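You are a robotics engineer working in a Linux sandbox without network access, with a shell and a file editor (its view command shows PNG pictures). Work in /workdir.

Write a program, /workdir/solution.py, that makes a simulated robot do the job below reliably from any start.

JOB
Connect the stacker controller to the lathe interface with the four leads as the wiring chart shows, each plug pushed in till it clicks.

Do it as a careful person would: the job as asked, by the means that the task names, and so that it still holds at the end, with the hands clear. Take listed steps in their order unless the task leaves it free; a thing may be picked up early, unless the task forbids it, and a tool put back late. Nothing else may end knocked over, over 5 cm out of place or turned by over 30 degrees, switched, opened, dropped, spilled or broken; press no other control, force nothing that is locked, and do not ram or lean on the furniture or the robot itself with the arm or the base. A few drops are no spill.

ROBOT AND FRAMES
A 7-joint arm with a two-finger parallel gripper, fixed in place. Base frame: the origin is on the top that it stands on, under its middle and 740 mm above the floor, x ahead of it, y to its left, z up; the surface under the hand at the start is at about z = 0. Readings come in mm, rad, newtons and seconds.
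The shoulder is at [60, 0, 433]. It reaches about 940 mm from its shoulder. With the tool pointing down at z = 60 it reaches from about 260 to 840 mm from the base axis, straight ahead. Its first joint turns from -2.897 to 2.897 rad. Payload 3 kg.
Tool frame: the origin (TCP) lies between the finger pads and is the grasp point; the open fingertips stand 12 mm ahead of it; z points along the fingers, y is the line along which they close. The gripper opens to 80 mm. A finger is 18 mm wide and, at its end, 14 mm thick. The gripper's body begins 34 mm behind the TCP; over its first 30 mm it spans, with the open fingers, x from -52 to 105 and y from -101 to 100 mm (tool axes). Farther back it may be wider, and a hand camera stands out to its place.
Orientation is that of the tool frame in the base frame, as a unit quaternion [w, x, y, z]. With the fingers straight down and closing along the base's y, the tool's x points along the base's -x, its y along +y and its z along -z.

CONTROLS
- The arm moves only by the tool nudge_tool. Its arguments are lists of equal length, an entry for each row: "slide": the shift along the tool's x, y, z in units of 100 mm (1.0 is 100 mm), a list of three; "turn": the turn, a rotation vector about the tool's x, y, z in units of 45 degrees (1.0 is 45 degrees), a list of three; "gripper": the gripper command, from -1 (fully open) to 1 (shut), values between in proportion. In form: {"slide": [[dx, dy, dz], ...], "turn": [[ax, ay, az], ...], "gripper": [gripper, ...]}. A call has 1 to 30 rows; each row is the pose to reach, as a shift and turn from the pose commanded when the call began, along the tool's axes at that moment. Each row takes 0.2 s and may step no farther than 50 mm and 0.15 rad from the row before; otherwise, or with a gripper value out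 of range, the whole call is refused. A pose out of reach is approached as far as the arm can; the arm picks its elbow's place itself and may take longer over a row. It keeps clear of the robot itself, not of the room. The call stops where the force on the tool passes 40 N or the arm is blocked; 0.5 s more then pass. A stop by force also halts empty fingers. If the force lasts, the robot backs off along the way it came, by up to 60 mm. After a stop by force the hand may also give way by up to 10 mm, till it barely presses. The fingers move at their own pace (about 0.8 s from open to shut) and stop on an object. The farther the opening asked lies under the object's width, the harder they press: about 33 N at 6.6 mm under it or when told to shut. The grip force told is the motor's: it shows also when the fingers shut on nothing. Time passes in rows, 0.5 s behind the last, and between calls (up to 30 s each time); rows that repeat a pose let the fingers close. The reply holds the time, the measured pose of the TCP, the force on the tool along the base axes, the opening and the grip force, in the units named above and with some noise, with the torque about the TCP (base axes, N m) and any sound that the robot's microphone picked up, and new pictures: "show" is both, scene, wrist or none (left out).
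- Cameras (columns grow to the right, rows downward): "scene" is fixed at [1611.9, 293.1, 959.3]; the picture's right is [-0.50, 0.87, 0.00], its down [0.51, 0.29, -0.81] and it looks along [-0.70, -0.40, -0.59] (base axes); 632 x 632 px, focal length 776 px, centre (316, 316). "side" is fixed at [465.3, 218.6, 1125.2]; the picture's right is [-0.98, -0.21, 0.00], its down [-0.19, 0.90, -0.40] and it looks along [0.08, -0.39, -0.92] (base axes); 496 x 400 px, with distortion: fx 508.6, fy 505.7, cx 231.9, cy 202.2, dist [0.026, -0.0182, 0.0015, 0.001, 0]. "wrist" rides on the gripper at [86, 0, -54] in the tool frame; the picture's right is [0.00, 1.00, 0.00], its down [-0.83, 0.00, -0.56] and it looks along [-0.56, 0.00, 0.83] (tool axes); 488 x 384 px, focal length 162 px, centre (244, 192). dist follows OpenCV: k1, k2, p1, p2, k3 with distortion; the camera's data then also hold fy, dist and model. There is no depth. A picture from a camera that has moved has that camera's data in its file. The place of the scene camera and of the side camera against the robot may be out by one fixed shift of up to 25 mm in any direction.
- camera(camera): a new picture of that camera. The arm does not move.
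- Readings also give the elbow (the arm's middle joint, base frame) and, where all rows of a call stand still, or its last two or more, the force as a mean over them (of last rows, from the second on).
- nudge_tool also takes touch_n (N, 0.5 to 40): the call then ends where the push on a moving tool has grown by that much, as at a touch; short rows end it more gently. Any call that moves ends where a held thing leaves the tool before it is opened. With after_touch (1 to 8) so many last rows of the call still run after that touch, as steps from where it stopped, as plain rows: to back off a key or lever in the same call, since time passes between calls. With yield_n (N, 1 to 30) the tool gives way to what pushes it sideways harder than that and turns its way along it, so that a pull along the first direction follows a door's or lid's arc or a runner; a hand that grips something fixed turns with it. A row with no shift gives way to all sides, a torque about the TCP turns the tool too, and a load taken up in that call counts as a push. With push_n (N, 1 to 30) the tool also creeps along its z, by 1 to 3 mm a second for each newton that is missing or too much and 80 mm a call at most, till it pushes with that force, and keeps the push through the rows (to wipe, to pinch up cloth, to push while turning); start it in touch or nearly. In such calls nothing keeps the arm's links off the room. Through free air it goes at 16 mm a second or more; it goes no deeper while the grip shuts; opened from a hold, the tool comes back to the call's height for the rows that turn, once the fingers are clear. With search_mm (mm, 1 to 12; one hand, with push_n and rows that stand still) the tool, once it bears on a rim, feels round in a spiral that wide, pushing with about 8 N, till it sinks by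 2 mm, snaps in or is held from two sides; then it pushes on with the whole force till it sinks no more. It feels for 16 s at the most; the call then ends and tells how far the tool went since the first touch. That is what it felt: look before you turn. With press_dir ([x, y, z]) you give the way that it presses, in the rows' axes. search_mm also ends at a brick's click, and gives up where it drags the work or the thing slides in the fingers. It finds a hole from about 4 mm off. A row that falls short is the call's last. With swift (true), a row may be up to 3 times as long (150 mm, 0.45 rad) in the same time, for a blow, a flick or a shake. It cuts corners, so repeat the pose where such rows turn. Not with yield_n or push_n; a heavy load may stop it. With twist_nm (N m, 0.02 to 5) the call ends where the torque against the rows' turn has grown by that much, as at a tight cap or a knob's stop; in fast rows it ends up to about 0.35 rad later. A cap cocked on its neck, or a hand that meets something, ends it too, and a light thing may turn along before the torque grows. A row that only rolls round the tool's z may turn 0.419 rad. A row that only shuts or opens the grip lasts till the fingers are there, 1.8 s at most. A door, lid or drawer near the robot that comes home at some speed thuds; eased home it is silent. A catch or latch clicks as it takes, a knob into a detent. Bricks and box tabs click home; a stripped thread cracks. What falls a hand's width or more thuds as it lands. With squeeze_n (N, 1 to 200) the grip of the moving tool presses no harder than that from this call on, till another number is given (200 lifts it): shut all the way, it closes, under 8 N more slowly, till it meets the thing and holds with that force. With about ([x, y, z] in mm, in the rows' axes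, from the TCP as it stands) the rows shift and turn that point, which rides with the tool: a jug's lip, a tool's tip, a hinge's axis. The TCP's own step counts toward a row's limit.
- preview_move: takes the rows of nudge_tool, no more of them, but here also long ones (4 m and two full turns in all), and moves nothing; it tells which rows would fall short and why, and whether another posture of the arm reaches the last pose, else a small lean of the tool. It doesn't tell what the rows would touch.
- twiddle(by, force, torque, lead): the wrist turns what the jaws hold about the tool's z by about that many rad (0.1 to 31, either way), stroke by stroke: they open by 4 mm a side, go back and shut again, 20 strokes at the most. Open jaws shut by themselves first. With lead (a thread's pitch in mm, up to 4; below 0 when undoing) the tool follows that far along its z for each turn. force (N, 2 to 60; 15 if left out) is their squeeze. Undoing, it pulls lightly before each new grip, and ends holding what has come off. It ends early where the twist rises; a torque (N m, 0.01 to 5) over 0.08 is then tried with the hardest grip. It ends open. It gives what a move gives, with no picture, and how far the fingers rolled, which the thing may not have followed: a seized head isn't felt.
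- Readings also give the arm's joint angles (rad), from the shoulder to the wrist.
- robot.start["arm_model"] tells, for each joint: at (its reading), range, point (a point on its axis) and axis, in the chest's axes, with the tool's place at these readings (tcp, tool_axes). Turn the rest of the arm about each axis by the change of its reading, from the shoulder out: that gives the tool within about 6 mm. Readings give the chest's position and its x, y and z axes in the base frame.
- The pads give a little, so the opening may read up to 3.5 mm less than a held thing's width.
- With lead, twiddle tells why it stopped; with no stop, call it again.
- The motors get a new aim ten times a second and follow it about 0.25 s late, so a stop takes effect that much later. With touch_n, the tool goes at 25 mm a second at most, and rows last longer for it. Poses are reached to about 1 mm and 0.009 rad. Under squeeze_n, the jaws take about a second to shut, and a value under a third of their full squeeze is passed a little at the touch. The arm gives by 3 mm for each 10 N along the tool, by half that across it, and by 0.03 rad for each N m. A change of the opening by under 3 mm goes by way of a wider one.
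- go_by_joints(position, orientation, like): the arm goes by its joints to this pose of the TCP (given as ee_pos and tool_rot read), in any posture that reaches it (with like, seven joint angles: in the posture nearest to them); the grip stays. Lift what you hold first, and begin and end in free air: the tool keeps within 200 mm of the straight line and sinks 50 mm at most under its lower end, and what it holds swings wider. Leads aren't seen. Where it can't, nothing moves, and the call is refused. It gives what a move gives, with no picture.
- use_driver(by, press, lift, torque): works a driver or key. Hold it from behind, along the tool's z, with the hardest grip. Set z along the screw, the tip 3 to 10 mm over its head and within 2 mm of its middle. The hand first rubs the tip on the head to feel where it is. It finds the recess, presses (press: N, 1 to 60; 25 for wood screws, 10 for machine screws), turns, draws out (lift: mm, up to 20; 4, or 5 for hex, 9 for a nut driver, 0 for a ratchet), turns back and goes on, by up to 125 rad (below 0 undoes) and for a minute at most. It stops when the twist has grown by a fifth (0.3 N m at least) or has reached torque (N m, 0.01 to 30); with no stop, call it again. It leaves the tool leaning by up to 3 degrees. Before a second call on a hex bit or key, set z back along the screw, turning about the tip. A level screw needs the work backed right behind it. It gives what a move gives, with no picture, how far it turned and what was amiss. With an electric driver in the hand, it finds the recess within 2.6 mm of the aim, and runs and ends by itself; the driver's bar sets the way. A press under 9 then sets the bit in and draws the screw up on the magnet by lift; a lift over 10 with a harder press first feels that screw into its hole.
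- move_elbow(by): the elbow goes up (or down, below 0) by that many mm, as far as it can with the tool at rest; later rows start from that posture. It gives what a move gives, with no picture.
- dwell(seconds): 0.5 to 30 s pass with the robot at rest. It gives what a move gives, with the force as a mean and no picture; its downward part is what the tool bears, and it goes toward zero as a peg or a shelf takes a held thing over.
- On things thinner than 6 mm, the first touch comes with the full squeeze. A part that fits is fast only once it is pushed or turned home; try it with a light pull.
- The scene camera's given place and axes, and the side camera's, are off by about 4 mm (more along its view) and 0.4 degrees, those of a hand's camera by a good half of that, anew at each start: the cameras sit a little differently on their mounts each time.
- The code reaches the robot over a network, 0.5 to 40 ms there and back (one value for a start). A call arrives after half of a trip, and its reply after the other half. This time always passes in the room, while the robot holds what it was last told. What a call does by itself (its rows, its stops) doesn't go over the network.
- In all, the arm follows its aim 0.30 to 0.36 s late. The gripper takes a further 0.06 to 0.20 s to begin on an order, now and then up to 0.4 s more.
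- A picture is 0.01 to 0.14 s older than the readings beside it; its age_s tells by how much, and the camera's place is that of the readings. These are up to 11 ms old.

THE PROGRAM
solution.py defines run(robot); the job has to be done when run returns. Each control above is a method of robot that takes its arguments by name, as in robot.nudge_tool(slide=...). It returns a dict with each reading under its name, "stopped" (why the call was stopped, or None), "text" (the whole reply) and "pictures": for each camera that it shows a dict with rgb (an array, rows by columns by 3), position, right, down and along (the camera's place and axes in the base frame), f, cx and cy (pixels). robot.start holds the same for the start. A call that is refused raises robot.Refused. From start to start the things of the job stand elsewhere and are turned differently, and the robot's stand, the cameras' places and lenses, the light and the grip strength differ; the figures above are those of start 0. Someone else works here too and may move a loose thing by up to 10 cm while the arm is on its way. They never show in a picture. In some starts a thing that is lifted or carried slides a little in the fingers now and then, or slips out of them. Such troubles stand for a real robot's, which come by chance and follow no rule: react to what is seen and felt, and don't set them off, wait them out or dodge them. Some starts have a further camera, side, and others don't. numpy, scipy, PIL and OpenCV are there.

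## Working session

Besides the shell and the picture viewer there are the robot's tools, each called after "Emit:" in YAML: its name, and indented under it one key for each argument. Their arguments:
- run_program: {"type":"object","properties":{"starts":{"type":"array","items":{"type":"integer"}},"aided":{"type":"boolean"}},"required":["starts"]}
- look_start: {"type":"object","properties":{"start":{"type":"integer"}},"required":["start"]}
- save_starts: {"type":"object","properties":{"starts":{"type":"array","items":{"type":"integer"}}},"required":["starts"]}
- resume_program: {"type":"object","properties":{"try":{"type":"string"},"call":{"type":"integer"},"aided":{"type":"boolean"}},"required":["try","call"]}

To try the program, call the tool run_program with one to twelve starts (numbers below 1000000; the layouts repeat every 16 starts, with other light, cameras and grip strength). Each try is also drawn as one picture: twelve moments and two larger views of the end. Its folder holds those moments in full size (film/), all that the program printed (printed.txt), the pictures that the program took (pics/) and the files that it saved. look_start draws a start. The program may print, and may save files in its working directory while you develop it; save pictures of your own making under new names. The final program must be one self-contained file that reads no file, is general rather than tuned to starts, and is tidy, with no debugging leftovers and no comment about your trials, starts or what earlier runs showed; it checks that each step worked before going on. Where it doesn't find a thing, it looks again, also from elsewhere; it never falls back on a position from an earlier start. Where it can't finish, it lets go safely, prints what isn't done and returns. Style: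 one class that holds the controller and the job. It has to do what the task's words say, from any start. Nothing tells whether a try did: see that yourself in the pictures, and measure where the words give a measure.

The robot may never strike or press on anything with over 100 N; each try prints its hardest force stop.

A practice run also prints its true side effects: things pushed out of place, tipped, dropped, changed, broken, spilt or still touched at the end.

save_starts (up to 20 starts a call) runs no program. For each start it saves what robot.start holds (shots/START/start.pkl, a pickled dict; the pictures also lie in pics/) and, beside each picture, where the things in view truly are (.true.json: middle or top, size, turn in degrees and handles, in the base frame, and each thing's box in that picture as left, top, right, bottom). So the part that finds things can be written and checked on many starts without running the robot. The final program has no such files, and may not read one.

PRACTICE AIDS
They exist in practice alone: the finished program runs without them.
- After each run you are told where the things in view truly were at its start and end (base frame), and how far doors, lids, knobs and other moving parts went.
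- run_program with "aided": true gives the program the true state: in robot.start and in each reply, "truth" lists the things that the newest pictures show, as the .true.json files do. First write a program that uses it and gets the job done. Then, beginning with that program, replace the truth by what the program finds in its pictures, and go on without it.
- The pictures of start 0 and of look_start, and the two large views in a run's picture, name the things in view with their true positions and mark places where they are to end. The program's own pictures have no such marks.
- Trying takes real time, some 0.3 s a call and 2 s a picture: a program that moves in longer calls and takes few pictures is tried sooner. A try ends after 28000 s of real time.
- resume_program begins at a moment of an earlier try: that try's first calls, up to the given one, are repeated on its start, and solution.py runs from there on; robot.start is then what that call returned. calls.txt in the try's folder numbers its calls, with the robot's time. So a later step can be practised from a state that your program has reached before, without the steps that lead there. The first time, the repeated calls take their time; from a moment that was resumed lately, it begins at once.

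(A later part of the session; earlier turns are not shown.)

```bash
cd /workdir; cp -r src tmp/src_056; cat src/[a-y]_*.py > solution.py; python3 -m py_compile solution.py && echo ok; awk 'length>120' solution.py | wc -l; python3 -m pyflakes solution.py 2>&1 | head; sed -n 1,520p solution.py
```

```text
ok
0
python3.13: No module named pyflakes
"""Wires the stacker controller to the lathe interface as the wiring chart shows.

Lengths are in mm, forces in N and angles in rad unless a name says otherwise.
"""
from contextlib import suppress
from itertools import chain, combinations, islice, permutations, product
from types import SimpleNamespace as Record

import cv2
import numpy as np
from scipy import ndimage
from scipy.optimize import least_squares
from scipy.spatial import cKDTree
from scipy.spatial.transform import Rotation

UP = np.array([0.0, 0.0, 1.0])
SHOULDER = np.array([60.0, 0.0, 433.0])

# Hue and full strength of each lead's colour in the log-chroma plane.
COLOURS = {'red': (np.radians(34), 0.95), 'yellow': (np.radians(81), 1.15),
           'green': (np.radians(162), 0.5), 'blue': (np.radians(-114), 0.76)}


# ---------------------------------------------------------------- geometry

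def unit(v):
    return v / np.linalg.norm(v)


def level(angle):
    """The horizontal unit vector with this bearing."""
    return np.stack([np.cos(angle), np.sin(angle), np.zeros_like(angle)], axis=-1)


def bearing(v):
    return np.arctan2(v[..., 1], v[..., 0])


def wrap(angle):
    return (angle + np.pi) % (2 * np.pi) - np.pi


def at_height(point, z):
    return np.array([point[0], point[1], z])


# ---------------------------------------------------------------- pictures

def make_view(picture):
    return Record(rgb=picture['rgb'], place=np.array(picture['position'], float),
                  axes=np.column_stack([picture['right'], picture['down'], picture['along']]),
                  f=float(picture['f']), centre=np.array([picture['cx'], picture['cy']]) - 0.5)


def project(view, points):
    """Pixel indices (column, row) of points; those behind the camera land outside."""
    local = (np.asarray(points) - view.place) @ view.axes
    depth = local[..., 2:]
    return np.where(depth > 1, view.centre + view.f * local[..., :2] / np.maximum(depth, 1), -999)


def sample(view, image, points, outside=0.0):
    """The image's values where a 2-D array of points appears in the view."""
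    uv = np.clip(project(view, points), -999, 9999).astype(np.float32)
    return cv2.remap(image, uv[..., 0], uv[..., 1], cv2.INTER_LINEAR,
                     borderMode=cv2.BORDER_CONSTANT, borderValue=(outside,) * 4)


def plane_grid(middle, across, down, width, height, step):
    """Points on a rectangle, as rows by columns by 3."""
    a = np.arange(-width / 2, width / 2 + step / 2, step)
    b = np.arange(-height / 2, height / 2 + step / 2, step)
    return middle + a[None, :, None] * across + b[:, None, None] * down


def chroma(rgb):
    """Log-chroma strength and hue, with each pixel's surroundings taken as neutral."""
    log = np.log(rgb.astype(np.float32) + 12)
    ab = np.dstack([0.866 * (log[..., 0] - log[..., 1]),
                    (log[..., 0] + log[..., 1]) / 2 - log[..., 2]])
    for channel in np.moveaxis(ab, 2, 0):
        usual = cv2.medianBlur(np.clip(channel * 100 + 128.5, 0, 255).astype(np.uint8), 75)
        channel -= (usual.astype(np.float32) - 128) / 100
    return np.hypot(ab[..., 0], ab[..., 1]), np.arctan2(ab[..., 1], ab[..., 0])


def colour_images(rgb):
    """For each lead, how fully each pixel has its colour (0 to about 1)."""
    strength, hue = chroma(rgb)
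    images = {}
    for name, (own_hue, full) in COLOURS.items():
        off = np.abs(wrap(hue - own_hue)) / np.radians(17 if name in ('red', 'yellow') else 30)
        images[name] = (strength / full * np.clip(2.5 - 2 * off, 0, 1)).astype(np.float32)
    return images


def find_work_area(view):
    """Middle and lengthwise direction of the leads in a far view, or None."""
    grid = plane_grid(4 * UP, level(0), level(np.pi / 2), 2000, 2000, 2.5)
    within = np.linalg.norm(grid, axis=2) < 980
    found = []
    for image in colour_images(view.rgb).values():
        top = sample(view, image, grid)
        thin = cv2.morphologyEx(top, cv2.MORPH_TOPHAT, np.ones((7, 7), np.uint8))
        broad = cv2.dilate(cv2.erode(top, np.ones((11, 11))), np.ones((21, 21))) > 0.12
        for threshold in (0.25, 0.18, 0.12):
            mask = (thin > threshold) & within & ~broad
            count, labels = cv2.connectedComponents(cv2.dilate(mask.astype(np.uint8), np.ones((9, 9))))
            parts = [grid[mask & (labels == i)] for i in range(1, count)]
            parts = [p for p in parts if len(p) > 150 and 420 < np.linalg.norm(np.ptp(p, axis=0)) < 700]
            if parts:
                found.append(max(parts, key=len))
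                break
    middles = np.array([p.mean(axis=0) for p in found])
    found = [p for p, m in zip(found, middles) if (np.linalg.norm(middles - m, axis=1) < 280).sum() > 1]
    if not found:
        return None
    middle = at_height(np.vstack(found).mean(axis=0), 0)
    along = np.linalg.svd(np.vstack([p - p.mean(axis=0) for p in found]), full_matrices=False)[2][0]
    return Record(middle=middle, along=level(bearing(along * np.sign(along @ middle))))


# ---------------------------------------------------------------- boxes and sockets

SOCKET_Z, SOCKET_PITCH = 50.0, 50.0
SOCKET_STEPS = np.arange(4) - 1.5
BOX_WIDTH, BOX_DEPTH, BOX_HEIGHT = 226.0, 100.0, 100.0
MOUNT_DOUBT = np.repeat([5.0, 0.008], 3)


def log_grey(view):
    return np.log(view.rgb.astype(np.float32).mean(axis=2) + 10)


def box_across(box):
    """The direction in which someone facing the box reads."""
    return level(box.facing + np.pi / 2)


def sockets_of(box):
    return box.middle + SOCKET_STEPS[:, None] * box.pitch * box_across(box)


def socket_scores(view, points, across):
    """How much each point looks like a dark hole in a ring on an upright face."""
    grey = log_grey(view)

    def circle(radius):
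        angles = np.arange(8) * np.pi / 4
        return np.sort([sample(view, grey, points + radius * (np.cos(a) * across + np.sin(a) * UP), np.nan)
                        for a in angles], axis=0)

    hole = circle(2.5).mean(axis=0)
    return np.clip(np.nan_to_num(np.minimum(circle(7.5)[1], circle(13.5)[3]) - hole), 0, 0.5)


def socket_rows(views, middle, facing, width, depth):
    """Rows of four sockets in this area, on faces turned roughly this way, the clearest first.
    Their pitch may seem a little off, as long as the camera's mount is not known."""
    step, across = 1.5, level(facing + np.pi / 2)
    grid = plane_grid(at_height(middle, SOCKET_Z), across, level(facing), width, depth, step)
    shapes = list(product(np.radians(np.arange(-24, 25, 2)), SOCKET_PITCH * np.array([1, 0.94, 1.06])))
    best = np.zeros((len(shapes),) + grid.shape[:2], np.float32)
    for view in views:
        scores = cv2.dilate(socket_scores(view, grid, across), np.ones((3, 3)))
        for i, (angle, pitch) in enumerate(shapes):
            shifts = np.outer(SOCKET_STEPS, [np.sin(angle), -np.cos(angle)]) * pitch / step
            four = np.array([ndimage.shift(scores, s.round(), order=0) for s in shifts])
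            best[i] = np.maximum(best[i], np.sqrt(four.min(axis=0) * four.mean(axis=0)))
    rows = []
    while best.max() > 0.16 and len(rows) < 12:
        i, r, c = np.unravel_index(best.argmax(), best.shape)
        rows.append(Record(middle=grid[r, c].copy(), facing=facing + shapes[i][0], pitch=shapes[i][1],
                           score=best[i, r, c]))
        best[:, np.linalg.norm(grid - grid[r, c], axis=2) < 25] = 0
    return rows


def find_row_pair(views, middle, facing):
    """Two rows of sockets side by side, the nearer first, or none."""
    def merit(pair):
        between = pair[1].middle - pair[0].middle
        askew = max(abs(unit(between) @ level(row.facing)) for row in pair)
        if askew > 0.17 or not BOX_WIDTH < np.linalg.norm(between) < 2 * BOX_WIDTH:
            return 0
        return pair[0].score + pair[1].score - askew + sum(row.middle - middle for row in pair) @ level(facing) / 1000

    pairs = combinations(socket_rows(views, middle, facing, 960, 600), 2)
    pair = max(filter(merit, pairs), key=merit, default=())
    return sorted(pair, key=lambda row: np.linalg.norm(row.middle))


def locate_socket(view, guess, across, reach):
    """The pixel of the socket's middle within reach of the guess, or None."""
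    step, half = 0.4, 12.0
    grid = plane_grid(guess, across, -UP, 2 * (half + reach), 2 * (half + reach), step)
    patch = sample(view, log_grey(view), grid, np.nan)
    if np.isnan(patch).any():
        return None
    radius = np.linalg.norm(plane_grid(0 * UP, across, UP, 2 * half, 2 * half, step), axis=2)
    hole, ring = np.clip(5.4 - radius, 0, 1), np.clip(radius - 5.4, 0, 1) * np.clip(9 - radius, 0, 1)
    kernel = (ring / ring.sum() - hole / hole.sum()).astype(np.float32)
    contrast = ndimage.gaussian_filter(cv2.matchTemplate(patch, kernel, cv2.TM_CCORR), 1)
    r, c = np.unravel_index(contrast.argmax(), contrast.shape)
    if contrast[r, c] < 0.2 or not (0 < r < len(contrast) - 1 and 0 < c < len(contrast) - 1):
        return None

    def peak(a, b, d):
        return (a - d) / (2 * (a - 2 * b + d))

    right = (c + peak(*contrast[r, c - 1:c + 2])) * step - reach
    down = (r + peak(*contrast[r - 1:r + 2, c])) * step - reach
    return project(view, guess + right * across - down * UP)


def remounted(view, mount):
    """The view with the camera shifted and turned, in its own axes, by the mount's error."""
    return Record(**{**vars(view), 'place': view.place + view.axes @ mount[:3],
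                     'axes': view.axes @ Rotation.from_rotvec(mount[3:]).as_matrix()})


def sockets_in(view, box, reach):
    """The box's sockets that show well in the view, each as its number and its pixel."""
    pixels = {k: locate_socket(view, hole, box_across(box), reach) for k, hole in enumerate(sockets_of(box))
              if np.linalg.norm(view.place - hole) < 260 and unit(view.place - hole) @ level(box.facing) > 0.4}
    return [(k, pixel) for k, pixel in pixels.items() if pixel is not None]


def fit_boxes(views, boxes):
    """Fits the boxes' places and the hand camera's mount to views that show the two boxes in turn.
    Returns None unless the fit is likely and agrees with the sockets in nearly all of the views."""
    def unpack(x):
        return x[:6], [Record(middle=b[:3], facing=b[3], pitch=b[4]) for b in x[6:].reshape(-1, 5)]

    def misses(x):
        mount, fitted = unpack(x)
        cameras = [remounted(view, mount) for view in views]
        holes = [sockets_of(box) for box in fitted]
        off = [(project(cameras[v], holes[b][k]) - pixel) / 0.3 for v, b, k, pixel in seen]
        priors = [mount / MOUNT_DOUBT, [(box.middle[2] - SOCKET_Z) / 0.5 for box in fitted],
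                  [(box.pitch - SOCKET_PITCH) / 0.2 for box in fitted]]
        return np.concatenate(off + priors)

    seen = [(v, v % 2, k, pixel) for v, view in enumerate(views)
            for row in socket_rows([view], boxes[v % 2].middle, boxes[v % 2].facing, 250, 130)[:1]
            for k, pixel in sockets_in(view, row, 9.0)]
    x = np.concatenate([np.zeros(6)] + [[*box.middle, box.facing, SOCKET_PITCH] for box in boxes])
    for reach in (6.0, 3.2, 3.2):
        if any(sum(s[1] == b for s in seen) < 6 for b in (0, 1)):
            return None
        x = least_squares(misses, x, loss='soft_l1', x_scale='jac').x
        mount, fitted = unpack(x)
        seen = [(v, b, k, pixel) for v, view in enumerate(views) for b, box in enumerate(fitted)
                for k, pixel in sockets_in(remounted(view, mount), box, reach)]
    off = np.linalg.norm(misses(x)[:2 * len(seen)].reshape(-1, 2), axis=1)
    agreeing = np.bincount([s[0] for s, miss in zip(seen, off) if miss < 2.5], minlength=len(views))
    if (agreeing >= 3).mean() < 0.8 or np.median(off) > 1.5 or np.abs(mount / MOUNT_DOUBT).max() > 4:
        return None
    return Record(mount=mount, boxes=fitted)


# ---------------------------------------------------------------- the wiring chart

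CHART_WIDTH, CHART_LENGTH, CHART_LEAN = 420.0, 297.0, np.radians(26)
CHART_ROWS = (184.0, 136.0, 88.0, 40.0)
CHART_BARS = (-102.0, -78.0, -54.0, 46.0, 64.0, 82.0)
CHART_GAPS = (-122.0, -24.0, 14.0, 104.0)
CHART_WORD = 143.0
LABEL_RISE = 27.0


def chart_axes(facing):
    """The directions to the right and up along the leaning card."""
    return level(facing + np.pi / 2), UP * np.cos(CHART_LEAN) - level(facing) * np.sin(CHART_LEAN)


def best_of(findings):
    return max(filter(None, findings), key=lambda finding: finding.score, default=None)


def find_chart(view, near, facing):
    """The foot and bearing of a card with four coloured bars, or None."""
    colour = np.minimum(np.max(list(colour_images(view.rgb).values()), axis=0) / 0.7, 1)
    blurred = cv2.GaussianBlur(colour, (0, 0), 1)

    def search(middle, size, step, angle, image):
        def mean(places, heights):
            return np.mean([sample(view, image, feet + a * right + b * up) for a in places for b in heights], axis=0)

        feet, (right, up) = plane_grid(middle, level(0), level(np.pi / 2), size, size, step), chart_axes(angle)
        rows = [mean(CHART_BARS, [b]) - mean(CHART_GAPS, [b]) - mean((-78, 64), (b - 16, b + 16)) for b in CHART_ROWS]
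        scores = (np.min(rows, axis=0) + np.mean(rows, axis=0)) / 2
        return Record(score=scores.max(), facing=angle, foot=feet.reshape(-1, 3)[scores.argmax()])

    for step, turn_step in ((8, 5), (4, 2.5)):
        rough = best_of(search(at_height(near, 0), 1300, step, facing + turn, blurred)
                        for turn in np.radians(np.arange(-40, 41, turn_step)))
        chart = best_of(search(rough.foot, 50, 1.5, rough.facing + turn, colour)
                        for turn in np.radians(np.arange(-5, 5.1, 0.5)))
        if chart.score > 0.5:
            return chart
    return None


def word_picture(patch):
    """Light writing on a dark ground, cut to its outline and brought to one size."""
    if np.isnan(patch).any():
        return None
    ink = cv2.morphologyEx(cv2.GaussianBlur(patch, (0, 0), 1), cv2.MORPH_TOPHAT, np.ones((25, 25)))

    def extent(profile, share):
        inked = np.flatnonzero(profile > profile.min() + share * np.ptp(profile))
        return slice(inked[0], inked[-1] + 1)

    rows = extent(ink.mean(axis=1), 0.4)
    word = cv2.resize(ink[rows, extent(ink[rows].mean(axis=0), 0.25)], (72, 20), interpolation=cv2.INTER_AREA)
    word = cv2.GaussianBlur(word, (0, 0), 1.3) - cv2.GaussianBlur(word, (0, 0), 6)
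    return unit(word - word.mean())


def word_likeness(first, second):
    if first is None or second is None:
        return 0.0
    return float(cv2.matchTemplate(np.pad(first, ((1, 1), (3, 3))), second, cv2.TM_CCORR).max())


def socket_words(view, box):
    """The word above each socket of the box."""
    grey = np.exp(log_grey(view))
    return [word_picture(sample(view, grey, plane_grid(hole + LABEL_RISE * UP, box_across(box), -UP,
                                                       49, 20, 0.25), np.nan))
            for hole in sockets_of(box)]


def chart_rows(view, chart):
    """For each row of the chart, how strongly its bar has each colour, and its word."""
    right, up = chart_axes(chart.facing)
    images, grey = colour_images(view.rgb), np.exp(log_grey(view))
    colours, words = [], []
    for b in CHART_ROWS:
        bar = np.array([[chart.foot + a * right + b * up for a in CHART_BARS]])
        colours.append([sample(view, image, bar).mean() for image in images.values()])
        plate = plane_grid(chart.foot + CHART_WORD * right + b * up, right, -up, 90, 28, 0.45)
        words.append(word_picture(sample(view, grey, plate, np.nan)))
    return np.array(colours), words


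def best_pairing(scores):
    """The column for each row that gives the highest sum, and its lead over the next best."""
    ranked = sorted(permutations(range(4)), key=lambda order: -scores[range(4), order].sum())
    return ranked[0], scores[range(4), ranked[0]].sum() - scores[range(4), ranked[1]].sum()


# ---------------------------------------------------------------- plugs and leads

# Places along a plug, counted from where its cable enters.
TAPER_END, COLOUR_END, COLLAR_END, PLUG_LENGTH = 10.0, 32.0, 41.0, 53.0
NOSE_LENGTH = PLUG_LENGTH - COLLAR_END
PLUG_RADIUS, TAIL_RADIUS, CABLE_RADIUS = 7.0, 3.3, 2.25
CABLE_LENGTH, LINK = 520.0, 20.0
MAP_STEP = 2.0
FRONT_POINTS = 11


def plug_radius(along):
    return np.interp(along, [0, TAPER_END], [TAIL_RADIUS, PLUG_RADIUS])


def plug_template(angle):
    """Weights that give about 1 on a plug's coloured part lying at this angle in a map."""
    grid = plane_grid(0 * UP, level(0), level(np.pi / 2), 64, 64, MAP_STEP)
    along, aside = grid @ level(angle) + 18, np.abs(grid @ level(angle + np.pi / 2))
    edge = aside - plug_radius(along)
    parts = [(1.0, (along > 3) & (along < 31) & (edge < -0.5)),
             (-0.6, (along > -8) & (along < 31) & (edge > 3) & (aside < 15)),
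             (-0.6, (along > 36) & (along < 48) & (aside < 8)),
             (0.25, (along > -12) & (along < 0) & (aside < 3))]
    return sum(weight * part / part.sum() for weight, part in parts).astype(np.float32)


PLUG_ANGLES = np.radians(np.arange(0, 360, 7.5))
PLUG_TEMPLATES = [plug_template(angle) for angle in PLUG_ANGLES]


def find_plugs(top, grid):
    """Plugs in one colour's map of the table, as rear end, direction and score."""
    top = np.minimum(top / 0.75, 1)
    thick = cv2.GaussianBlur(top, (0, 0), 4.5 / MAP_STEP)
    padded = np.pad(top, 24)
    turn = bearing(grid[0, 1] - grid[0, 0])
    plugs = []
    for _ in range(8):
        r, c = np.unravel_index(thick.argmax(), thick.shape)
        if thick[r, c] < 0.45:
            break
        scores = np.array([cv2.matchTemplate(padded[r:r + 49, c:c + 49], template, cv2.TM_CCORR)
                           for template in PLUG_TEMPLATES])
        i, dr, dc = np.unravel_index(scores.argmax(), scores.shape)
        middle = grid[np.clip(r + dr - 8, 0, len(grid) - 1), np.clip(c + dc - 8, 0, grid.shape[1] - 1)]
        axis = level(PLUG_ANGLES[i] + turn)
        if scores.max() > 0.62:
            plugs.append(Record(rear=middle - 20 * axis, axis=axis, score=scores.max()))
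        cv2.circle(thick, (int(c), int(r)), int(18 / MAP_STEP), 0, -1)
    return plugs


def plug_middle(plug):
    return plug.rear + 18 * plug.axis


def distinct(plugs):
    """The plugs without second sightings of the same one, the clearest first."""
    kept = []
    for plug in sorted(plugs, key=lambda p: -p.score):
        if all(np.linalg.norm(plug_middle(plug) - plug_middle(other)) > 24 for other in kept):
            kept.append(plug)
    return kept


def outline_points(plug, eye):
    """Points on the outline of a plug's coloured part as seen from the eye, and their outward steps."""
    sight = eye - plug_middle(plug)
    toward = unit(sight - (sight @ plug.axis) * plug.axis)
    aside = np.cross(plug.axis, toward)
    along = np.r_[2.5:8.6:1.5, 12:29.1:1.5]
    sides = [(plug.rear + s * plug.axis + sign * plug_radius(s) * aside, sign * aside)
             for s in along for sign in (1, -1)]
    front = [(plug.rear + COLOUR_END * plug.axis + PLUG_RADIUS * (np.cos(a) * toward + np.sin(a) * aside),
              plug.axis) for a in np.radians(np.linspace(-50, 50, FRONT_POINTS))]
    return np.array(sides + front).transpose(1, 0, 2)


def tint_image(view, colour):
    """The colour's share of each pixel, in proportion to how much of the pixel it covers."""
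    rgb = view.rgb.astype(np.float32)
    hue = COLOURS[colour][0]
    return (0.866 * (rgb[..., 0] - rgb[..., 1]) * np.cos(hue)
            + ((rgb[..., 0] + rgb[..., 1]) / 2 - rgb[..., 2]) * np.sin(hue)).astype(np.float32)


def fit_plug(view, colour, guess, slack):
    """Fits a plug to its colour's outline, in the plane of the guess. Slack holds how far it may be
    from the guess: along and aside in mm, and in yaw. Returns None where the outline isn't there."""
    frame = np.array([guess.axis, unit(np.cross(UP, guess.axis))])
    tint = tint_image(view, colour)

    def moved(x):
        axis = unit(np.array([1, x[2]]) @ frame)
        return Record(rear=plug_middle(guess) + x[:2] @ frame - 18 * axis, axis=axis)

    def edges(plug, reach):
        points, steps = outline_points(plug, view.place)
        offsets = np.arange(-reach, reach + 0.01, 0.1)
        profile = sample(view, tint, points[:, None] + offsets[:, None] * steps[:, None])
        fall = -ndimage.gaussian_filter1d(profile, 5, axis=1, order=1, mode='nearest')
        index = fall.argmax(axis=1)
        good = (fall.max(axis=1) > max(0.25 * np.median(fall.max(axis=1)), 0.2)) & (abs(offsets[index]) < reach - 0.5)
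        normals = project(view, points + steps) - project(view, points)
        return (project(view, points + offsets[index, None] * steps),
                normals / np.linalg.norm(normals, axis=1, keepdims=True) * good[:, None])

    def misses(x):
        return ((project(view, outline_points(moved(x), view.place)[0]) - pixels) * normals).sum(axis=1) / 0.5

    x = np.zeros(3)
    for reach in (7.0, 4.0, 2.5):
        pixels, normals = edges(moved(x), reach)
        x = least_squares(lambda x: np.r_[np.arcsinh(misses(x)), x / slack], x, x_scale=slack).x
    off = np.where(normals.any(axis=1), np.abs(misses(x)), np.inf)
    return moved(x) if np.median(off[-FRONT_POINTS:]) < 2.5 and np.quantile(off[:-FRONT_POINTS], 0.35) < 5 else None


def seated_plug(port, gap):
    """A plug that stands this far out from where it is home in the socket."""
    return Record(rear=port.hole + (COLLAR_END + gap) * level(port.facing), axis=-level(port.facing))


def gap_at(view, port):
    """How far the plug in a socket stands out from where it is home, or None where none shows."""
    for guess in (0, 7):
        plug = fit_plug(view, port.colour, seated_plug(port, guess), (8, 2, 0.05))
        if plug:
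            return (plug.rear - port.hole) @ level(port.facing) - COLLAR_END
    return None


def trace_cable(top, grid, starts, headings, length):
    """The smooth line of this length that follows a colour's map best, from one of these starts."""
    image = np.minimum(cv2.GaussianBlur(top, (0, 0), 1) / 0.4, 1)
    frame = np.array([grid[1, 0] - grid[0, 0], grid[0, 1] - grid[0, 0]]).T / MAP_STEP ** 2
    lines, scores, turns = starts[:, None], np.zeros(len(starts)), np.radians(np.arange(-40, 41, 4))
    for _ in range(int(length / LINK)):
        headings = (headings[:, None] + turns).ravel()
        lines = np.repeat(lines, len(turns), axis=0)
        probes = lines[:, -1] + np.linspace(LINK / 4, LINK, 4)[:, None, None] * level(headings)
        seen = ndimage.map_coordinates(image, np.moveaxis((probes - grid[0, 0]) @ frame, -1, 0), order=1)
        scores = (scores[:, None] - 0.7 * turns ** 2).ravel() + seen.mean(axis=0)
        order = np.argsort(-scores)
        cells = np.c_[probes[-1, order, :2] / 3, headings[order] / 0.2].round()
        kept = order[np.sort(np.unique(cells, axis=0, return_index=True)[1])[:250]]
        lines, scores, headings = np.hstack([lines, probes[-1][:, None]])[kept], scores[kept], headings[kept]
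    return lines[0]


# ---------------------------------------------------------------- poses, and the room that the hand needs
# A pose is [x, y, z, heading, lean, roll]: the TCP, the bearing of the hand's camera side, how far
# the fingers lean that way from straight down, and how far the hand is rolled over to its left.

WRIST_MIDDLE, WRIST_SWING = np.radians(228), np.radians(160)
EASY_SPAN, TIGHT_SPAN = 215.0, 165.0
ROW_TURN = 0.11
FAST, CARRY, SLOW = 40.0, 28.0, 10.0


def make_pose(point, z, heading, lean, roll=0.0):
    """The pose over a point, with the heading counted in the way that the wrist can turn to it."""
    middle = bearing(point - SHOULDER) + WRIST_MIDDLE
    heading = middle + wrap(heading - middle)
    return np.stack(np.broadcast_arrays(point[..., 0], point[..., 1], z, heading, lean, roll), axis=-1)
```

```bash
cd /workdir; sed -n 520,1010p solution.py
```

```text
def stepped(pose, step):
    return pose + np.concatenate([step, np.zeros_like(step)], axis=-1)


def shifted(pose, ahead=0.0, up=0.0, left=0.0):
    return stepped(pose, ahead * level(pose[3]) + left * level(pose[3] + np.pi / 2) + up * UP)


def raised(pose, z):
    return np.r_[pose[:2], max(pose[2], z), pose[3:]]


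def tool_axes(pose):
    ahead, lean, roll = level(pose[..., 3]), pose[..., 4:5], pose[..., 5:]
    up = UP * np.cos(roll) + np.cross(UP, ahead) * np.sin(roll)
    x = ahead * np.cos(lean) + up * np.sin(lean)
    z = ahead * np.sin(lean) - up * np.cos(lean)
    return np.stack([x, np.cross(z, x), z], axis=-1)


def line(start, goal, step, bulge=0.0):
    """Rows that lead from start to goal, bowed away from the robot by bulge."""
    way = goal - start
    count = max((np.linalg.norm(way[:3]) + np.pi * bulge) / step, np.linalg.norm(way[3:]) / ROW_TURN)
    shares = np.linspace(0, 1, int(count) + 2)[1:, None]
    rows = start + shares * way
    rows[:, :3] += bulge * np.sin(np.pi * shares) * level(bearing((start + goal)[:3] / 2 - SHOULDER))
    return rows


def through(start, stops, step):
    """Rows that lead from start through all the stops."""
    return np.vstack([line(a, b, step) for a, b in zip([start, *stops], stops)])


def shell_points(*ranges):
    """Points on the surface of a block, given as (from, to, count) along each axis."""
    points = np.stack(np.meshgrid(*[np.linspace(*r) for r in ranges]), axis=-1).reshape(-1, 3)
    return points[((points == points.min(axis=0)) | (points == points.max(axis=0))).any(axis=1)]


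HAND_POINTS = np.vstack([shell_points((-9, 9, 2), (-28, 28, 5), (-24, 12, 3)),
                         shell_points((-31, 31, 4), (-101, 101, 13), (-100, -34, 3)),
                         shell_points((-52, -40, 2), (-20, 20, 3), (-95, -45, 2)),
                         shell_points((50, 99, 3), (-22, 22, 3), (-90, -46, 2)),
                         shell_points((-55, 55, 3), (-55, 55, 3), (-260, -130, 3))])


def block(corner, axes, size, rim=0.0):
    """An obstacle that spans size along the three axes from its corner, and a rounded rim more."""
    axes, half = np.column_stack(axes), np.array(size) / 2
    return Record(middle=corner + axes @ half, axes=axes, half=half, rim=rim)


def upright_block(foot, facing, depth, width, height):
    """An obstacle behind the middle of its front lower edge; with a depth below 0, before it."""
    across = level(facing + np.pi / 2)
    return block(foot - across * width / 2, [-np.sign(depth) * level(facing), across, UP], [abs(depth), width, height])


ROBOT_BLOCKS = [block(np.array([-160, -130, 0]), np.eye(3), [320, 350, 100]),
                block(np.array([-40, 0, 0]), np.eye(3), [100, 0, 450], rim=78),
                block(np.array([-45, 130, 0]), np.eye(3), [90, 90, 1100])]


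def distance_to(points, obstacles):
    """How far the points are from the nearest obstacle; below 0 inside one."""
    nearest = np.full(points.shape[:-1], np.inf)
    for obstacle in obstacles:
        out = np.abs((points - obstacle.middle) @ obstacle.axes) - obstacle.half
        away = np.linalg.norm(np.maximum(out, 0), axis=-1) + np.minimum(out.max(axis=-1), 0)
        nearest = np.minimum(nearest, away - obstacle.rim)
    return nearest


def hand_clearance(places, axes, obstacles):
    return distance_to(places[..., None, :] + HAND_POINTS @ np.swapaxes(axes, -1, -2), obstacles).min(axis=-1)


def clearance(poses, obstacles):
    return hand_clearance(poses[..., :3], tool_axes(poses), obstacles)


def reach_margin(poses, nearest=EASY_SPAN):
    """Roughly how far the poses lie inside the arm's reach and the wrist's swing."""
    z = tool_axes(poses)[..., 2]
    to_shoulder = SHOULDER - (poses[..., :3] - 210 * z)
    along = (to_shoulder * z).sum(axis=-1)
    span = np.hypot(np.sqrt((to_shoulder ** 2).sum(axis=-1) - along ** 2) - 88, along)
    swing = np.abs(poses[..., 3] - bearing(poses[..., :3] - SHOULDER) - WRIST_MIDDLE)
    return np.min([span - nearest, 705 - span, 200 * (WRIST_SWING - swing)], axis=0)


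def hidden(eye, points, obstacles):
    """Which points the obstacles hide from the eye."""
    found = np.zeros(points.shape[:-1], bool)
    for obstacle in obstacles:
        start, way = (eye - obstacle.middle) @ obstacle.axes, (points - eye) @ obstacle.axes + 1e-9
        first, second = (-obstacle.half - 4 - start) / way, (obstacle.half + 4 - start) / way
        enter, leave = np.minimum(first, second).max(axis=-1), np.maximum(first, second).min(axis=-1)
        found |= (enter < leave) & (enter < 1) & (leave > 0)
    return found


# ---------------------------------------------------------------- the arm's postures

WRIST_RADIUS = 63.0


def arm_of(start):
    """The arm's joint axes and tool, in the base frame, at the readings of the start."""
    model, chest, origin = start['arm_model'], np.array(start['chest axes']), np.array(start['chest position'])
    axes = np.array(model['axis']) @ chest
    return Record(at=np.array(model['at']), limits=np.transpose(model['range']),
                  points=np.array(model['point']) @ chest + origin, axes=axes / np.linalg.norm(axes, axis=1)[:, None],
                  tcp=model['tcp'] @ chest + origin, tool=(model['tool_axes'] @ chest).T)


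def forward(arm, joints):
    """The tool's place and axes, the Jacobian (in m and rad) and two points in the wrist at these joint angles."""
    turn, shift, points, axes = np.eye(3), np.zeros(3), [], []
    turns = Rotation.from_rotvec(arm.axes * (joints - arm.at)[:, None]).as_matrix()
    for point, axis, own in zip(arm.points, arm.axes, turns):
        points.append(turn @ point + shift)
        axes.append(turn @ axis)
        turn = turn @ own
        shift = points[-1] - turn @ point
    place = turn @ arm.tcp + shift
    return Record(place=place, axes=turn @ arm.tool, wrist=[points[5], points[5] + 65 * axes[5]],
                  jacobian=np.vstack([np.cross(axes, place - points).T / 1000, np.transpose(axes)]))


def step_toward(arm, joints, pose, count, weights=1.0):
    """Least-motion steps of the joints toward the pose. Gives the joints, the wrist and whether they get there."""
    axes = tool_axes(pose)
    for _ in range(count):
        now = forward(arm, joints)
        miss = np.r_[(pose[:3] - now.place) / 1000, Rotation.from_matrix(axes @ now.axes.T).as_rotvec()]
        jacobian = now.jacobian * weights
        step = jacobian.T @ np.linalg.solve(jacobian @ jacobian.T + 1e-5 * np.eye(6), miss)
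        joints = joints + step / max(1, np.abs(step).max() / 0.4)
        if np.abs(step).max() < 0.02:
            return joints, now.wrist, True
    return joints, now.wrist, False


def ease_along(arm, joints, rows, things):
    """How far the arm stays from its joints' ends, sudden swings, a flat elbow and the things along the rows."""
    ease, wrists = 1.0, []
    for row in rows:
        before, (joints, wrist, arrived) = joints, step_toward(arm, joints, row, 5)
        wrists.append(wrist)
        ease = min(ease, *(joints - arm.limits[0]), *(arm.limits[1] - joints), joints[3] - 0.5, 3 - joints[3],
                   0.45 - np.abs(joints - before).max(), 1.1 - abs(joints[2]), 1 if arrived else -1)
        if ease < 0:
            return ease
    return min(ease, (distance_to(np.array(wrists), things).min() - WRIST_RADIUS) / 150)


def best_posture(arm, rows, things):
    """The joint angles at the first row from which all the rows are easiest to follow, or None."""
    azimuth, best = bearing(rows[0, :3] - SHOULDER), (0, None)
    for swivel in (0.3, 0.0, 0.6, -0.3, -0.6):
        for roll in (0.0, -1.5, 1.5):
            seed = [azimuth - 0.6 * swivel, 0.5, swivel, 2.2, roll, 0.7, np.pi + azimuth - rows[0, 3] - 0.8 * roll]
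            joints, _, arrived = step_toward(arm, np.array(seed), rows[0], 25, np.arange(7) != 2)
            ease = ease_along(arm, joints, rows, things) if arrived else 0
            if ease > 0.17:
                return joints
            best = max(best, (ease, joints), key=lambda option: option[0])
    return best[1] if best[0] > 0.02 else None


# ---------------------------------------------------------------- planning
# A plan holds a spot on a lead, the grasp there and its opening (none for a sweep), the stops that
# the hand then passes, a cost, and the port if it ends at one.

LEANS, ROLLS = np.radians([25, 35]), np.radians([0, 8, -8, 15, -15, 22, -22, 29, -29])
GRIP_AT = 19.0
PLUG_JAWS, CABLE_JAWS = 22.0, 14.0
STAGE_GAP = 35.0
STIFF_PART, LIMP_PART, HANGING_HEIGHT = 75.0, 465.0, 550.0
SPRING_BACK = 0.5  # The share of a cable's bend by which it turns its plug back once that is let go.
ZONE_ALONG, ZONE_OUT, SWEEP_OUT = 430.0, 420.0, 130.0
SHIFT_COST, CROWDED_COST, UNHURRIED_COST, REDO_COST, BLOCKING_COST = 90.0, 75.0, 100.0, 260.0, 600.0

# Yaw, lean and roll, in degrees, with which the hand may take a lead to shift it.
PLUG_TILTS = [(0, 0, 0), (0, 25, 0), (0, 35, 0), (0, 0, 10), (0, 0, -10)]
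CABLE_TILTS = [(0, 0, 0), (0, 25, 0), (0, 35, 0), (20, 0, 0), (-20, 0, 0), (20, 25, 0), (-20, 25, 0)]


def table_grasp(point, heading, lean, roll=0.0):
    """The pose over a point with the fingertips just above the table."""
    z = 12 * np.cos(lean) + 9 * np.abs(np.sin(lean)) + 25 * np.abs(np.sin(roll)) + 1
    return make_pose(point, z, heading, lean, roll)


def plug_grasp(plug, lean):
    return table_grasp(plug.rear + GRIP_AT * plug.axis, bearing(plug.axis), lean)


def room_for(poses, obstacles, nearest=EASY_SPAN):
    return np.minimum(clearance(poses, obstacles) - 4, reach_margin(poses, nearest))


def stage_pose(port, lean, obstacles):
    """The pose that holds a plug a little before its socket, rolled about the plug where that gives more room."""
    place = port.hole + (STAGE_GAP + PLUG_LENGTH - GRIP_AT) * level(port.facing)
    rise = np.cos(ROLLS[:, None]) * UP - np.sin(ROLLS[:, None]) * box_across(port)
    stages = stepped(make_pose(place, SOCKET_Z, port.facing + np.pi, lean, ROLLS), 9 * rise)
    room = np.min([room_for(stepped(stages, up * UP), obstacles, TIGHT_SPAN) for up in (0, 45)], axis=0)
    homes = stepped(stages, -(STAGE_GAP + NOSE_LENGTH) * level(port.facing))
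    return stages[np.argmax(np.minimum(room, 10) - 20 * np.abs(ROLLS) - 100 * (clearance(homes, obstacles) < 3))]


def plug_block(port):
    """The room that a plug takes up in this socket."""
    return upright_block(at_height(port.hole, 0), port.facing, -50, 16, SOCKET_Z + 8)


def has_room(port, obstacles):
    """Whether the hand can bring a plug before this socket and push it home."""
    stage = stage_pose(port, LEANS[0], obstacles)
    return clearance(np.linspace(stage, shifted(stage, ahead=STAGE_GAP + NOSE_LENGTH), 6), obstacles).min() > 3


def blocks_others(lead, ports, obstacles):
    """Whether this lead's plugs, once in, would leave the hand no room at a socket that is still free."""
    later = obstacles + [plug_block(port) for port in lead.ports]
    return any(has_room(port, obstacles) and not has_room(port, later)
               for port in ports if not port.seated and port.colour != lead.colour)


def pose_for_plug(held, port, depth, rise=0.0):
    """The pose that brings the tip of the plug in the hand this deep into the socket, in line with it."""
    tip = port.hole - depth * level(port.facing) + rise * UP
    heading = port.facing + np.pi + np.arcsin(held.axis[1])
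    pose = make_pose(tip, 0, heading, np.arctan2(held.axis[2], held.axis[0]), port.stage[5])
    pose[:3] = tip - tool_axes(pose) @ (held.rear + PLUG_LENGTH * held.axis)
    return pose


def socket_grasp(port, gap):
    """The pose that holds a plug standing this far out of its socket."""
    return shifted(port.stage, ahead=STAGE_GAP + NOSE_LENGTH - gap)


def covered(tops, grid, colours, share=0.4):
    """The points that leads of these colours cover in the maps, for looking up."""
    return cKDTree(grid[np.max([top * (name in colours) for name, top in tops.items()], axis=0) > share][:, :2])


def finger_gap(others, poses, jaws):
    """How far fingers this wide apart, and a plug's nose before them, stay from the points of other leads."""
    outline = [(ahead, left) for ahead in (-9, 2, 13) for left in np.linspace(-jaws / 2 - 14, jaws / 2 + 14, 9)]
    outline = np.array(outline + [(ahead, left) for ahead in (20, 28) for left in (-3, 3)] * (jaws == PLUG_JAWS))
    ahead, left = level(poses[..., None, 3]), level(poses[..., None, 3] + np.pi / 2)
    points = poses[..., None, :3] + outline[:, :1] * ahead + outline[:, 1:] * left
    return others.query(points[..., :2], distance_upper_bound=60)[0].min(axis=-1).clip(max=60) - 2.5


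def free_ends(top, grid, plugs, seated):
    """A lead's free ends, each with the cable's line from there on, whether its plug was recognised or not."""
    def from_plug(plug):
        cable = trace_cable(top, grid, plug.rear[None], bearing(-plug.axis[None]), CABLE_LENGTH)
        return Record(rear=plug.rear, axis=plug.axis, cable=cable, seen=True)

    def from_cable(cable):
        axis = unit(cable[0] - cable[1])
        faint = [p for p in plugs if p.score > 0.75 and np.linalg.norm(p.rear - cable[0]) < 55 and p.axis @ axis > 0.8]
        return from_plug(faint[0]) if faint else Record(rear=cable[0], axis=axis, cable=cable, seen=False)

    clear = [p for p in plugs
             if p.score > 0.9 + sum(0.12 for port in seated if np.linalg.norm(p.rear - port.hole) < 130)]
    ends = [from_plug(plug) for plug in clear[:2 - len(seated)]]
    if seated and not ends:
        starts = at_height(seated[0].hole, PLUG_RADIUS) + 90 * level(seated[0].facing) + fan((8, 16, 24, 32))
        cable = trace_cable(top, grid, starts, np.full(len(starts), seated[0].facing), CABLE_LENGTH - 40)
        ends = [from_cable(cable[::-1])]
    if not ends and top.max() > 0.3:
        thickest = grid.reshape(-1, 3)[cv2.GaussianBlur(top, (0, 0), 2).argmax()]
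        ends = [from_cable(trace_cable(top, grid, np.tile(thickest, (6, 1)), np.arange(6.0), CABLE_LENGTH))]
    return ends + [from_cable(ends[0].cable[::-1])] if len(ends) == 1 and not seated else ends


def spots_along(lead, end, count):
    """Places where the lead shows: its plug at this end, then points of its cable, link by link."""
    cable = end.cable
    plug = Record(link=0, point=end.rear + GRIP_AT * end.axis, heading=bearing(end.axis), radius=PLUG_RADIUS)
    spots = [Record(link=i, point=cable[i], heading=bearing(cable[i - 1] - cable[i + 1]), radius=CABLE_RADIUS)
             for i in range(2, count) if lead.own.query(cable[i, :2])[0] < 3]
    return [plug] + spots if end.seen else spots


def outside_zone(points, bench):
    """How far the points lie outside the part of the table before the boxes where leads are to stay."""
    along, out = ((points[..., :3] - bench.middle) @ way for way in (bench.along, bench.out))
    return np.max([np.abs(along) - ZONE_ALONG, out - ZONE_OUT, -out], axis=0)


def awkwardness(plugs, doubt, lead, bench, obstacles):
    """How hard it is to pick up plugs that lie like these, give or take the doubt."""
    grasps = plug_grasp(plugs, LEANS[0])
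    room, gap = room_for(grasps, obstacles), finger_gap(lead.others, grasps, PLUG_JAWS)
    return (1.5 * np.clip(doubt - room, 0, 150) + 60 * (room < 0) + np.maximum(doubt / 2 - gap, 0) + 25 * (gap < 1)
            + 3 * np.maximum(outside_zone(plugs.rear, bench), 0))


def leash(z):
    """How far from under the hand's stiff end of a lead its other plug can lie."""
    return np.sqrt(np.maximum(LIMP_PART ** 2 - (0.9 * z) ** 2, 1))


def towed(plug, ways):
    """Where a plug comes to lie when the lead's other plug is carried along each of the ways."""
    rear = np.tile(plug.rear, (len(ways), 1))
    nose = rear + PLUG_LENGTH * plug.axis
    for hand in np.moveaxis(ways, 1, 0):
        anchor = hand[:, :3] - STIFF_PART * level(hand[:, 3])
        anchor[:, 2] = rear[:, 2]
        away = np.linalg.norm(rear - anchor, axis=1)
        rear = anchor + (rear - anchor) * np.minimum(leash(hand[:, 2]) / away, 1)[:, None]
        nose = rear + PLUG_LENGTH * level(bearing(nose - rear))
    return Record(rear=rear, axis=(nose - rear) / PLUG_LENGTH)


def fan(distances):
    """Level steps of these lengths in all directions, and no step."""
    return np.vstack([0 * UP] + [d * level(np.radians(np.arange(0, 360, 22.5))) for d in distances])


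def pose_over(stage, obstacles):
    """The pose from which the hand comes down before a socket."""
    overs = [shifted(stage, *step) for step in ((-25, 60, 0), (0, 45, 0), (0, 45, 60), (0, 45, -60))]
    return max(overs, key=lambda over: min(room_for(over, obstacles), 10))


def carrying_stops(grasp, stage, other, obstacles):
    """Choices of stops from a grasp to before a socket: low ones, and high ones that tow the other plug."""
    outward = level(bearing((grasp + stage)[:3] / 2 - SHOULDER))
    lift, over = shifted(grasp, up=45), pose_over(stage, obstacles)
    between = lift + np.array([[0.2], [0.65]]) * (over - lift)
    stops = [[lift, *(raised(stop, z) for stop in stepped(between, bow * outward)), over, stage]
             for z in (110, 180) for bow in (0, 60, 130)]
    for z in (260, 360, 440) if other else ():
        toward = unit(other.rear - at_height(grasp, PLUG_RADIUS))
        peel = raised(stepped(grasp, 0.8 * (leash(0) - leash(z)) * toward), z)
        stops += [[lift, peel, stepped(peel, step), over, stage] for step in fan((70, 140, 220, 300, 400))
                  if level(bearing(other.rear - peel[:3] - step)) @ other.axis > 0]
    return np.array(stops)


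def plan_connections(lead, end, bench, obstacles):
    """Ways to carry this end's plug to its socket that leave the other plug where it can be picked up."""
    other = next((other for other in lead.ends if other is not end), None)
    port = max(lead.ports, key=lambda port: port.hole @ (end.rear - end.cable[-1]))
    plans = []
    for grasp in (plug_grasp(end, lean) for lean in LEANS):
        room, gap = room_for(grasp, obstacles), finger_gap(lead.others, grasp, PLUG_JAWS)
        if not end.seen or room < 0:
            continue
        stops = carrying_stops(grasp, stage_pose(port, grasp[4], obstacles), other, obstacles)
        shares = np.linspace(0, 1, 9)[1:, None]
        ways = (stops[:, :-1, None] * (1 - shares) + stops[:, 1:, None] * shares).reshape(len(stops), -1, 6)
        cost = 0.03 * np.linalg.norm(np.diff(stops[..., :3], axis=1), axis=2).sum(axis=1) + 40 * (grasp[4] - LEANS[0])
        cost += max(15 - room, 0) + 2 * max(6 - gap, 0) + CROWDED_COST * (gap < 0)
        if other:
            plugs = towed(other, ways)
            doubt = np.minimum(8 + 0.5 * np.linalg.norm(plugs.rear - other.rear, axis=1), 60)
            cost += awkwardness(plugs, doubt, lead, bench, obstacles) + 40 * (not other.seen) * (doubt < 30)
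            cost += 0.15 * np.maximum(350 - np.linalg.norm(plugs.rear - port.hole, axis=1), 0)
        cost += 0.3 * np.maximum(-reach_margin(ways).min(axis=1), 0)
        usable = (reach_margin(ways, TIGHT_SPAN).min(axis=1) > 0) & (outside_zone(stops[:, 2], bench) < 50)
        best = [i for i in np.argsort(cost) if usable[i]][:30]
        best = [i for i in best if clearance(ways[i], obstacles).min() > 2]
        plans += [Record(lead=lead, plug=end, spot=spots_along(lead, end, 1)[0], grasp=grasp, jaws=PLUG_JAWS, port=port,
                         crowded=gap < 0, stops=stops[i], cost=cost[i]) for i in best[:4] + best[6:15:4]]
    return plans


def plan_shifts(lead, end, bench, obstacles):
    """Ways to take the lead at or near this end and lay the end where its plug can be picked up."""
    steps = np.repeat(fan((40, 75, 110, 150, 200, 260)), 5, axis=0)
    turns = np.resize(np.radians([-50, -25, 0, 25, 50]), len(steps))
    effort, plans = SHIFT_COST + 37 + 0.12 * np.linalg.norm(steps, axis=1), []
    for other in lead.ends:
        if np.linalg.norm(other.rear - end.rear) > 0.85 * CABLE_LENGTH:
            along = unit(other.rear - end.rear)
            dragged = Record(rear=other.rear + 0.8 * np.outer(steps @ along, along), axis=other.axis)
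            trouble = awkwardness(dragged, 30, lead, bench, obstacles)
            effort += 0.4 * (trouble - trouble[0]) + 0.2 * np.maximum(steps @ along, 0)
    for spot in spots_along(lead, end, 18):
        point, link, jaws = spot.point, spot.link, CABLE_JAWS if spot.link else PLUG_JAWS
        yaws, leans, rolls = np.radians(2 * (CABLE_TILTS if link else PLUG_TILTS)).T
        grasps = table_grasp(point, spot.heading + yaws + np.repeat([0, np.pi], len(yaws) // 2), leans, rolls)
        room, gap = room_for(grasps, obstacles), finger_gap(lead.others, grasps, jaws)
        ease = np.minimum(room, 25) + 2 * np.minimum(gap, 6) - 50 * np.abs(yaws) - 10 * leans - 100 * np.abs(rolls)
        ease -= CROWDED_COST * (gap < 0) * (4 if link else 0.7)
        for k in [k for k in np.argsort(-ease) if room[k] > 0][:2]:
            goals = stepped(grasps[k], steps) + np.outer(turns, np.arange(6) == 3)
            inward = end.cable[min(link + 12, len(end.cable) - 1)]
            bend = wrap(bearing(point + steps - inward) - bearing(point - inward) - turns)
            lasting = turns if link else turns + SPRING_BACK * bend
            plugs = Record(rear=point + steps + Rotation.from_rotvec(np.outer(lasting, UP)).apply(end.rear - point),
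                           axis=level(bearing(end.axis) + lasting))
            sideways = np.abs(steps @ level(spot.heading + np.pi / 2)) + link * LINK * np.abs(turns)
            cost = effort - ease[k] + awkwardness(plugs, 30 + 2 * link, lead, bench, obstacles) + 2 * link
            cost += 30 * bend ** 2 + 0.5 * sideways * (link / 10) ** 2
            cost += np.maximum(4 - finger_gap(lead.others, goals, jaws), 0)
            cost += 80 * (finger_gap(lead.fixed, np.linspace(grasps[k], goals, 9)[3:], jaws).min(axis=0) < 0)
            usable = (room_for(goals, obstacles) > 10) & (np.linalg.norm(plugs.rear - end.rear, axis=1) > 35)
            for port in lead.seated:
                usable &= np.linalg.norm(point + steps - port.hole, axis=1) < CABLE_LENGTH - link * LINK - 10
            for i in [i for i in np.argsort(cost) if usable[i]][:10]:
                stops = np.array([shifted(grasps[k], up=65), shifted(goals[i], up=65), shifted(goals[i], up=15)])
                if clearance(through(grasps[k], stops, SLOW), obstacles).min() > 3:
                    plans.append(Record(lead=lead, plug=end, spot=spot, grasp=grasps[k], jaws=jaws, port=None,
                                        crowded=gap[k] < 0, stops=stops, cost=cost[i]))
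                    break
    return plans


def plan_sweeps(lead, end, bench, obstacles):
    """Ways to draw a lead that lies too close along the boxes away from them, with the shut fingers."""
    gain, plans = SWEEP_OUT - (end.rear - bench.middle) @ bench.out, []
    trouble = awkwardness(Record(rear=end.rear + gain * bench.out, axis=end.axis), 0, lead, bench, obstacles)
    for spot, (turn, leans) in product(spots_along(lead, end, 14), ((0, [0, -12, -24]), (np.pi, [25, 34]))):
        out = (spot.point - bench.middle) @ bench.out
        if min(gain, SWEEP_OUT - out) < 25 or abs(level(spot.heading) @ bench.out) > 0.5:
            continue
        leans, yaws = np.radians(np.meshgrid(leans, [0, 20, -20])).reshape(2, -1)
        behind = spot.radius * (1 + np.abs(leans)) + 13 + 14 * np.abs(yaws) - 10 * np.abs(leans)
        starts = table_grasp(spot.point - np.outer(behind, bench.out), bearing(bench.out) + turn + yaws, leans)
        goals = stepped(starts, np.outer(SWEEP_OUT - out + behind, bench.out))
        room = np.minimum(room_for(starts, obstacles), room_for(goals, obstacles))
        ease = np.minimum(room, 10) - 20 * np.abs(leans) - 5 * np.abs(yaws)
        for k in [k for k in np.argsort(-ease) if room[k] > 0][:1]:
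            way = line(starts[k], goals[k], SLOW)
            cost = SHIFT_COST + 55 + trouble - ease[k] + 4 * abs(spot.link - 2)
            cost += 40 * (finger_gap(lead.others, starts[k], 0) < 0)
            cost += 15 * (finger_gap(lead.others, way, 0).min() < 0) + 120 * (finger_gap(lead.fixed, way, 0).min() < 0)
            plans.append(Record(lead=lead, plug=end, spot=spot, grasp=starts[k], jaws=0.0, port=None,
                                crowded=True, stops=goals[k, None], cost=cost))
    return plans


def plan_redoing(lead, port, tried, bench, obstacles):
    """Ways to pull the plug out of this port, lift the lead till its free end hangs clear of the others,
    set that end down in the open and plug the lead in again."""
    grasp, stage = socket_grasp(port, 0), port.stage
    over, plans = pose_over(stage, obstacles), []
    for along, out in product((-100, 20, 140, 260), (280, 380)):
        high = make_pose(bench.middle + along * bench.along + out * bench.out, HANGING_HEIGHT, *stage[3:5])
        if room_for(line(over, high, FAST), obstacles, TIGHT_SPAN).min() > 0:
            away = at_height(shifted(high, ahead=-STIFF_PART)[:3] - over[:3], 0)
            rear = at_height(over, PLUG_RADIUS) + min(np.linalg.norm(away), leash(0)) * unit(away)
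            cost = REDO_COST + awkwardness(Record(rear=rear, axis=unit(away)), 60, lead, bench, obstacles) / 4
            cost += 0.2 * max(320 - (rear - bench.middle) @ bench.out, 0)
            cost += 60 * sum(not old.plug and np.linalg.norm(old.stops[2, :3] - high[:3]) < 110 for old in tried)
            plans.append(Record(lead=lead, plug=None, grasp=grasp, port=port, cost=cost,
                                stops=np.array([stage, over, high, over, stage])))
    return plans


def plan_for(lead, ports, tried, bench, obstacles):
    """The ways to go on with a lead. Those like ones already tried cost more. Half connected leads
    come first, then those with no room for the hand at either plug, then those close before the sockets;
    last come those whose plugs would bar another socket."""
    def repeats(plan):
        begun = [old.begun for old in tried
                 if (old.port is None) == (plan.port is None) and np.linalg.norm(plan.grasp[:2] - old.grasp[:2]) < 30]
        return begun.count(True) + min(begun.count(False), 2)

    plans = [plan for end in lead.ends for plan in plan_connections(lead, end, bench, obstacles)]
    if not any(plan.cost < SHIFT_COST and not repeats(plan) for plan in plans):
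        stuck = [end for end in lead.ends
                 if all(plan.plug is not end or plan.crowded or repeats(plan) for plan in plans)]
        plans += [plan for end in stuck for planner in (plan_shifts, plan_sweeps)
                  for plan in planner(lead, end, bench, obstacles)]
        plans += [plan for port in lead.seated for plan in plan_redoing(lead, port, tried, bench, obstacles)]
    cramped = all(room_for(plug_grasp(end, lean), obstacles) < 0 for end in lead.ends for lean in LEANS)
    blocking = blocks_others(lead, ports, obstacles)
    for plan in plans:
        if not (lead.seated or cramped):
            offsets = plan.plug.cable - bench.middle
            nearness = np.maximum(offsets @ bench.out, np.abs(offsets @ bench.along) - BOX_WIDTH)
            plan.cost += UNHURRIED_COST + 1.5 * min(np.quantile(nearness, 0.25), 150)
        plan.cost += 70 * repeats(plan)
        plan.cost += BLOCKING_COST * blocking if plan.port else 25 * sum(not old.port and old.begun for old in tried)
```

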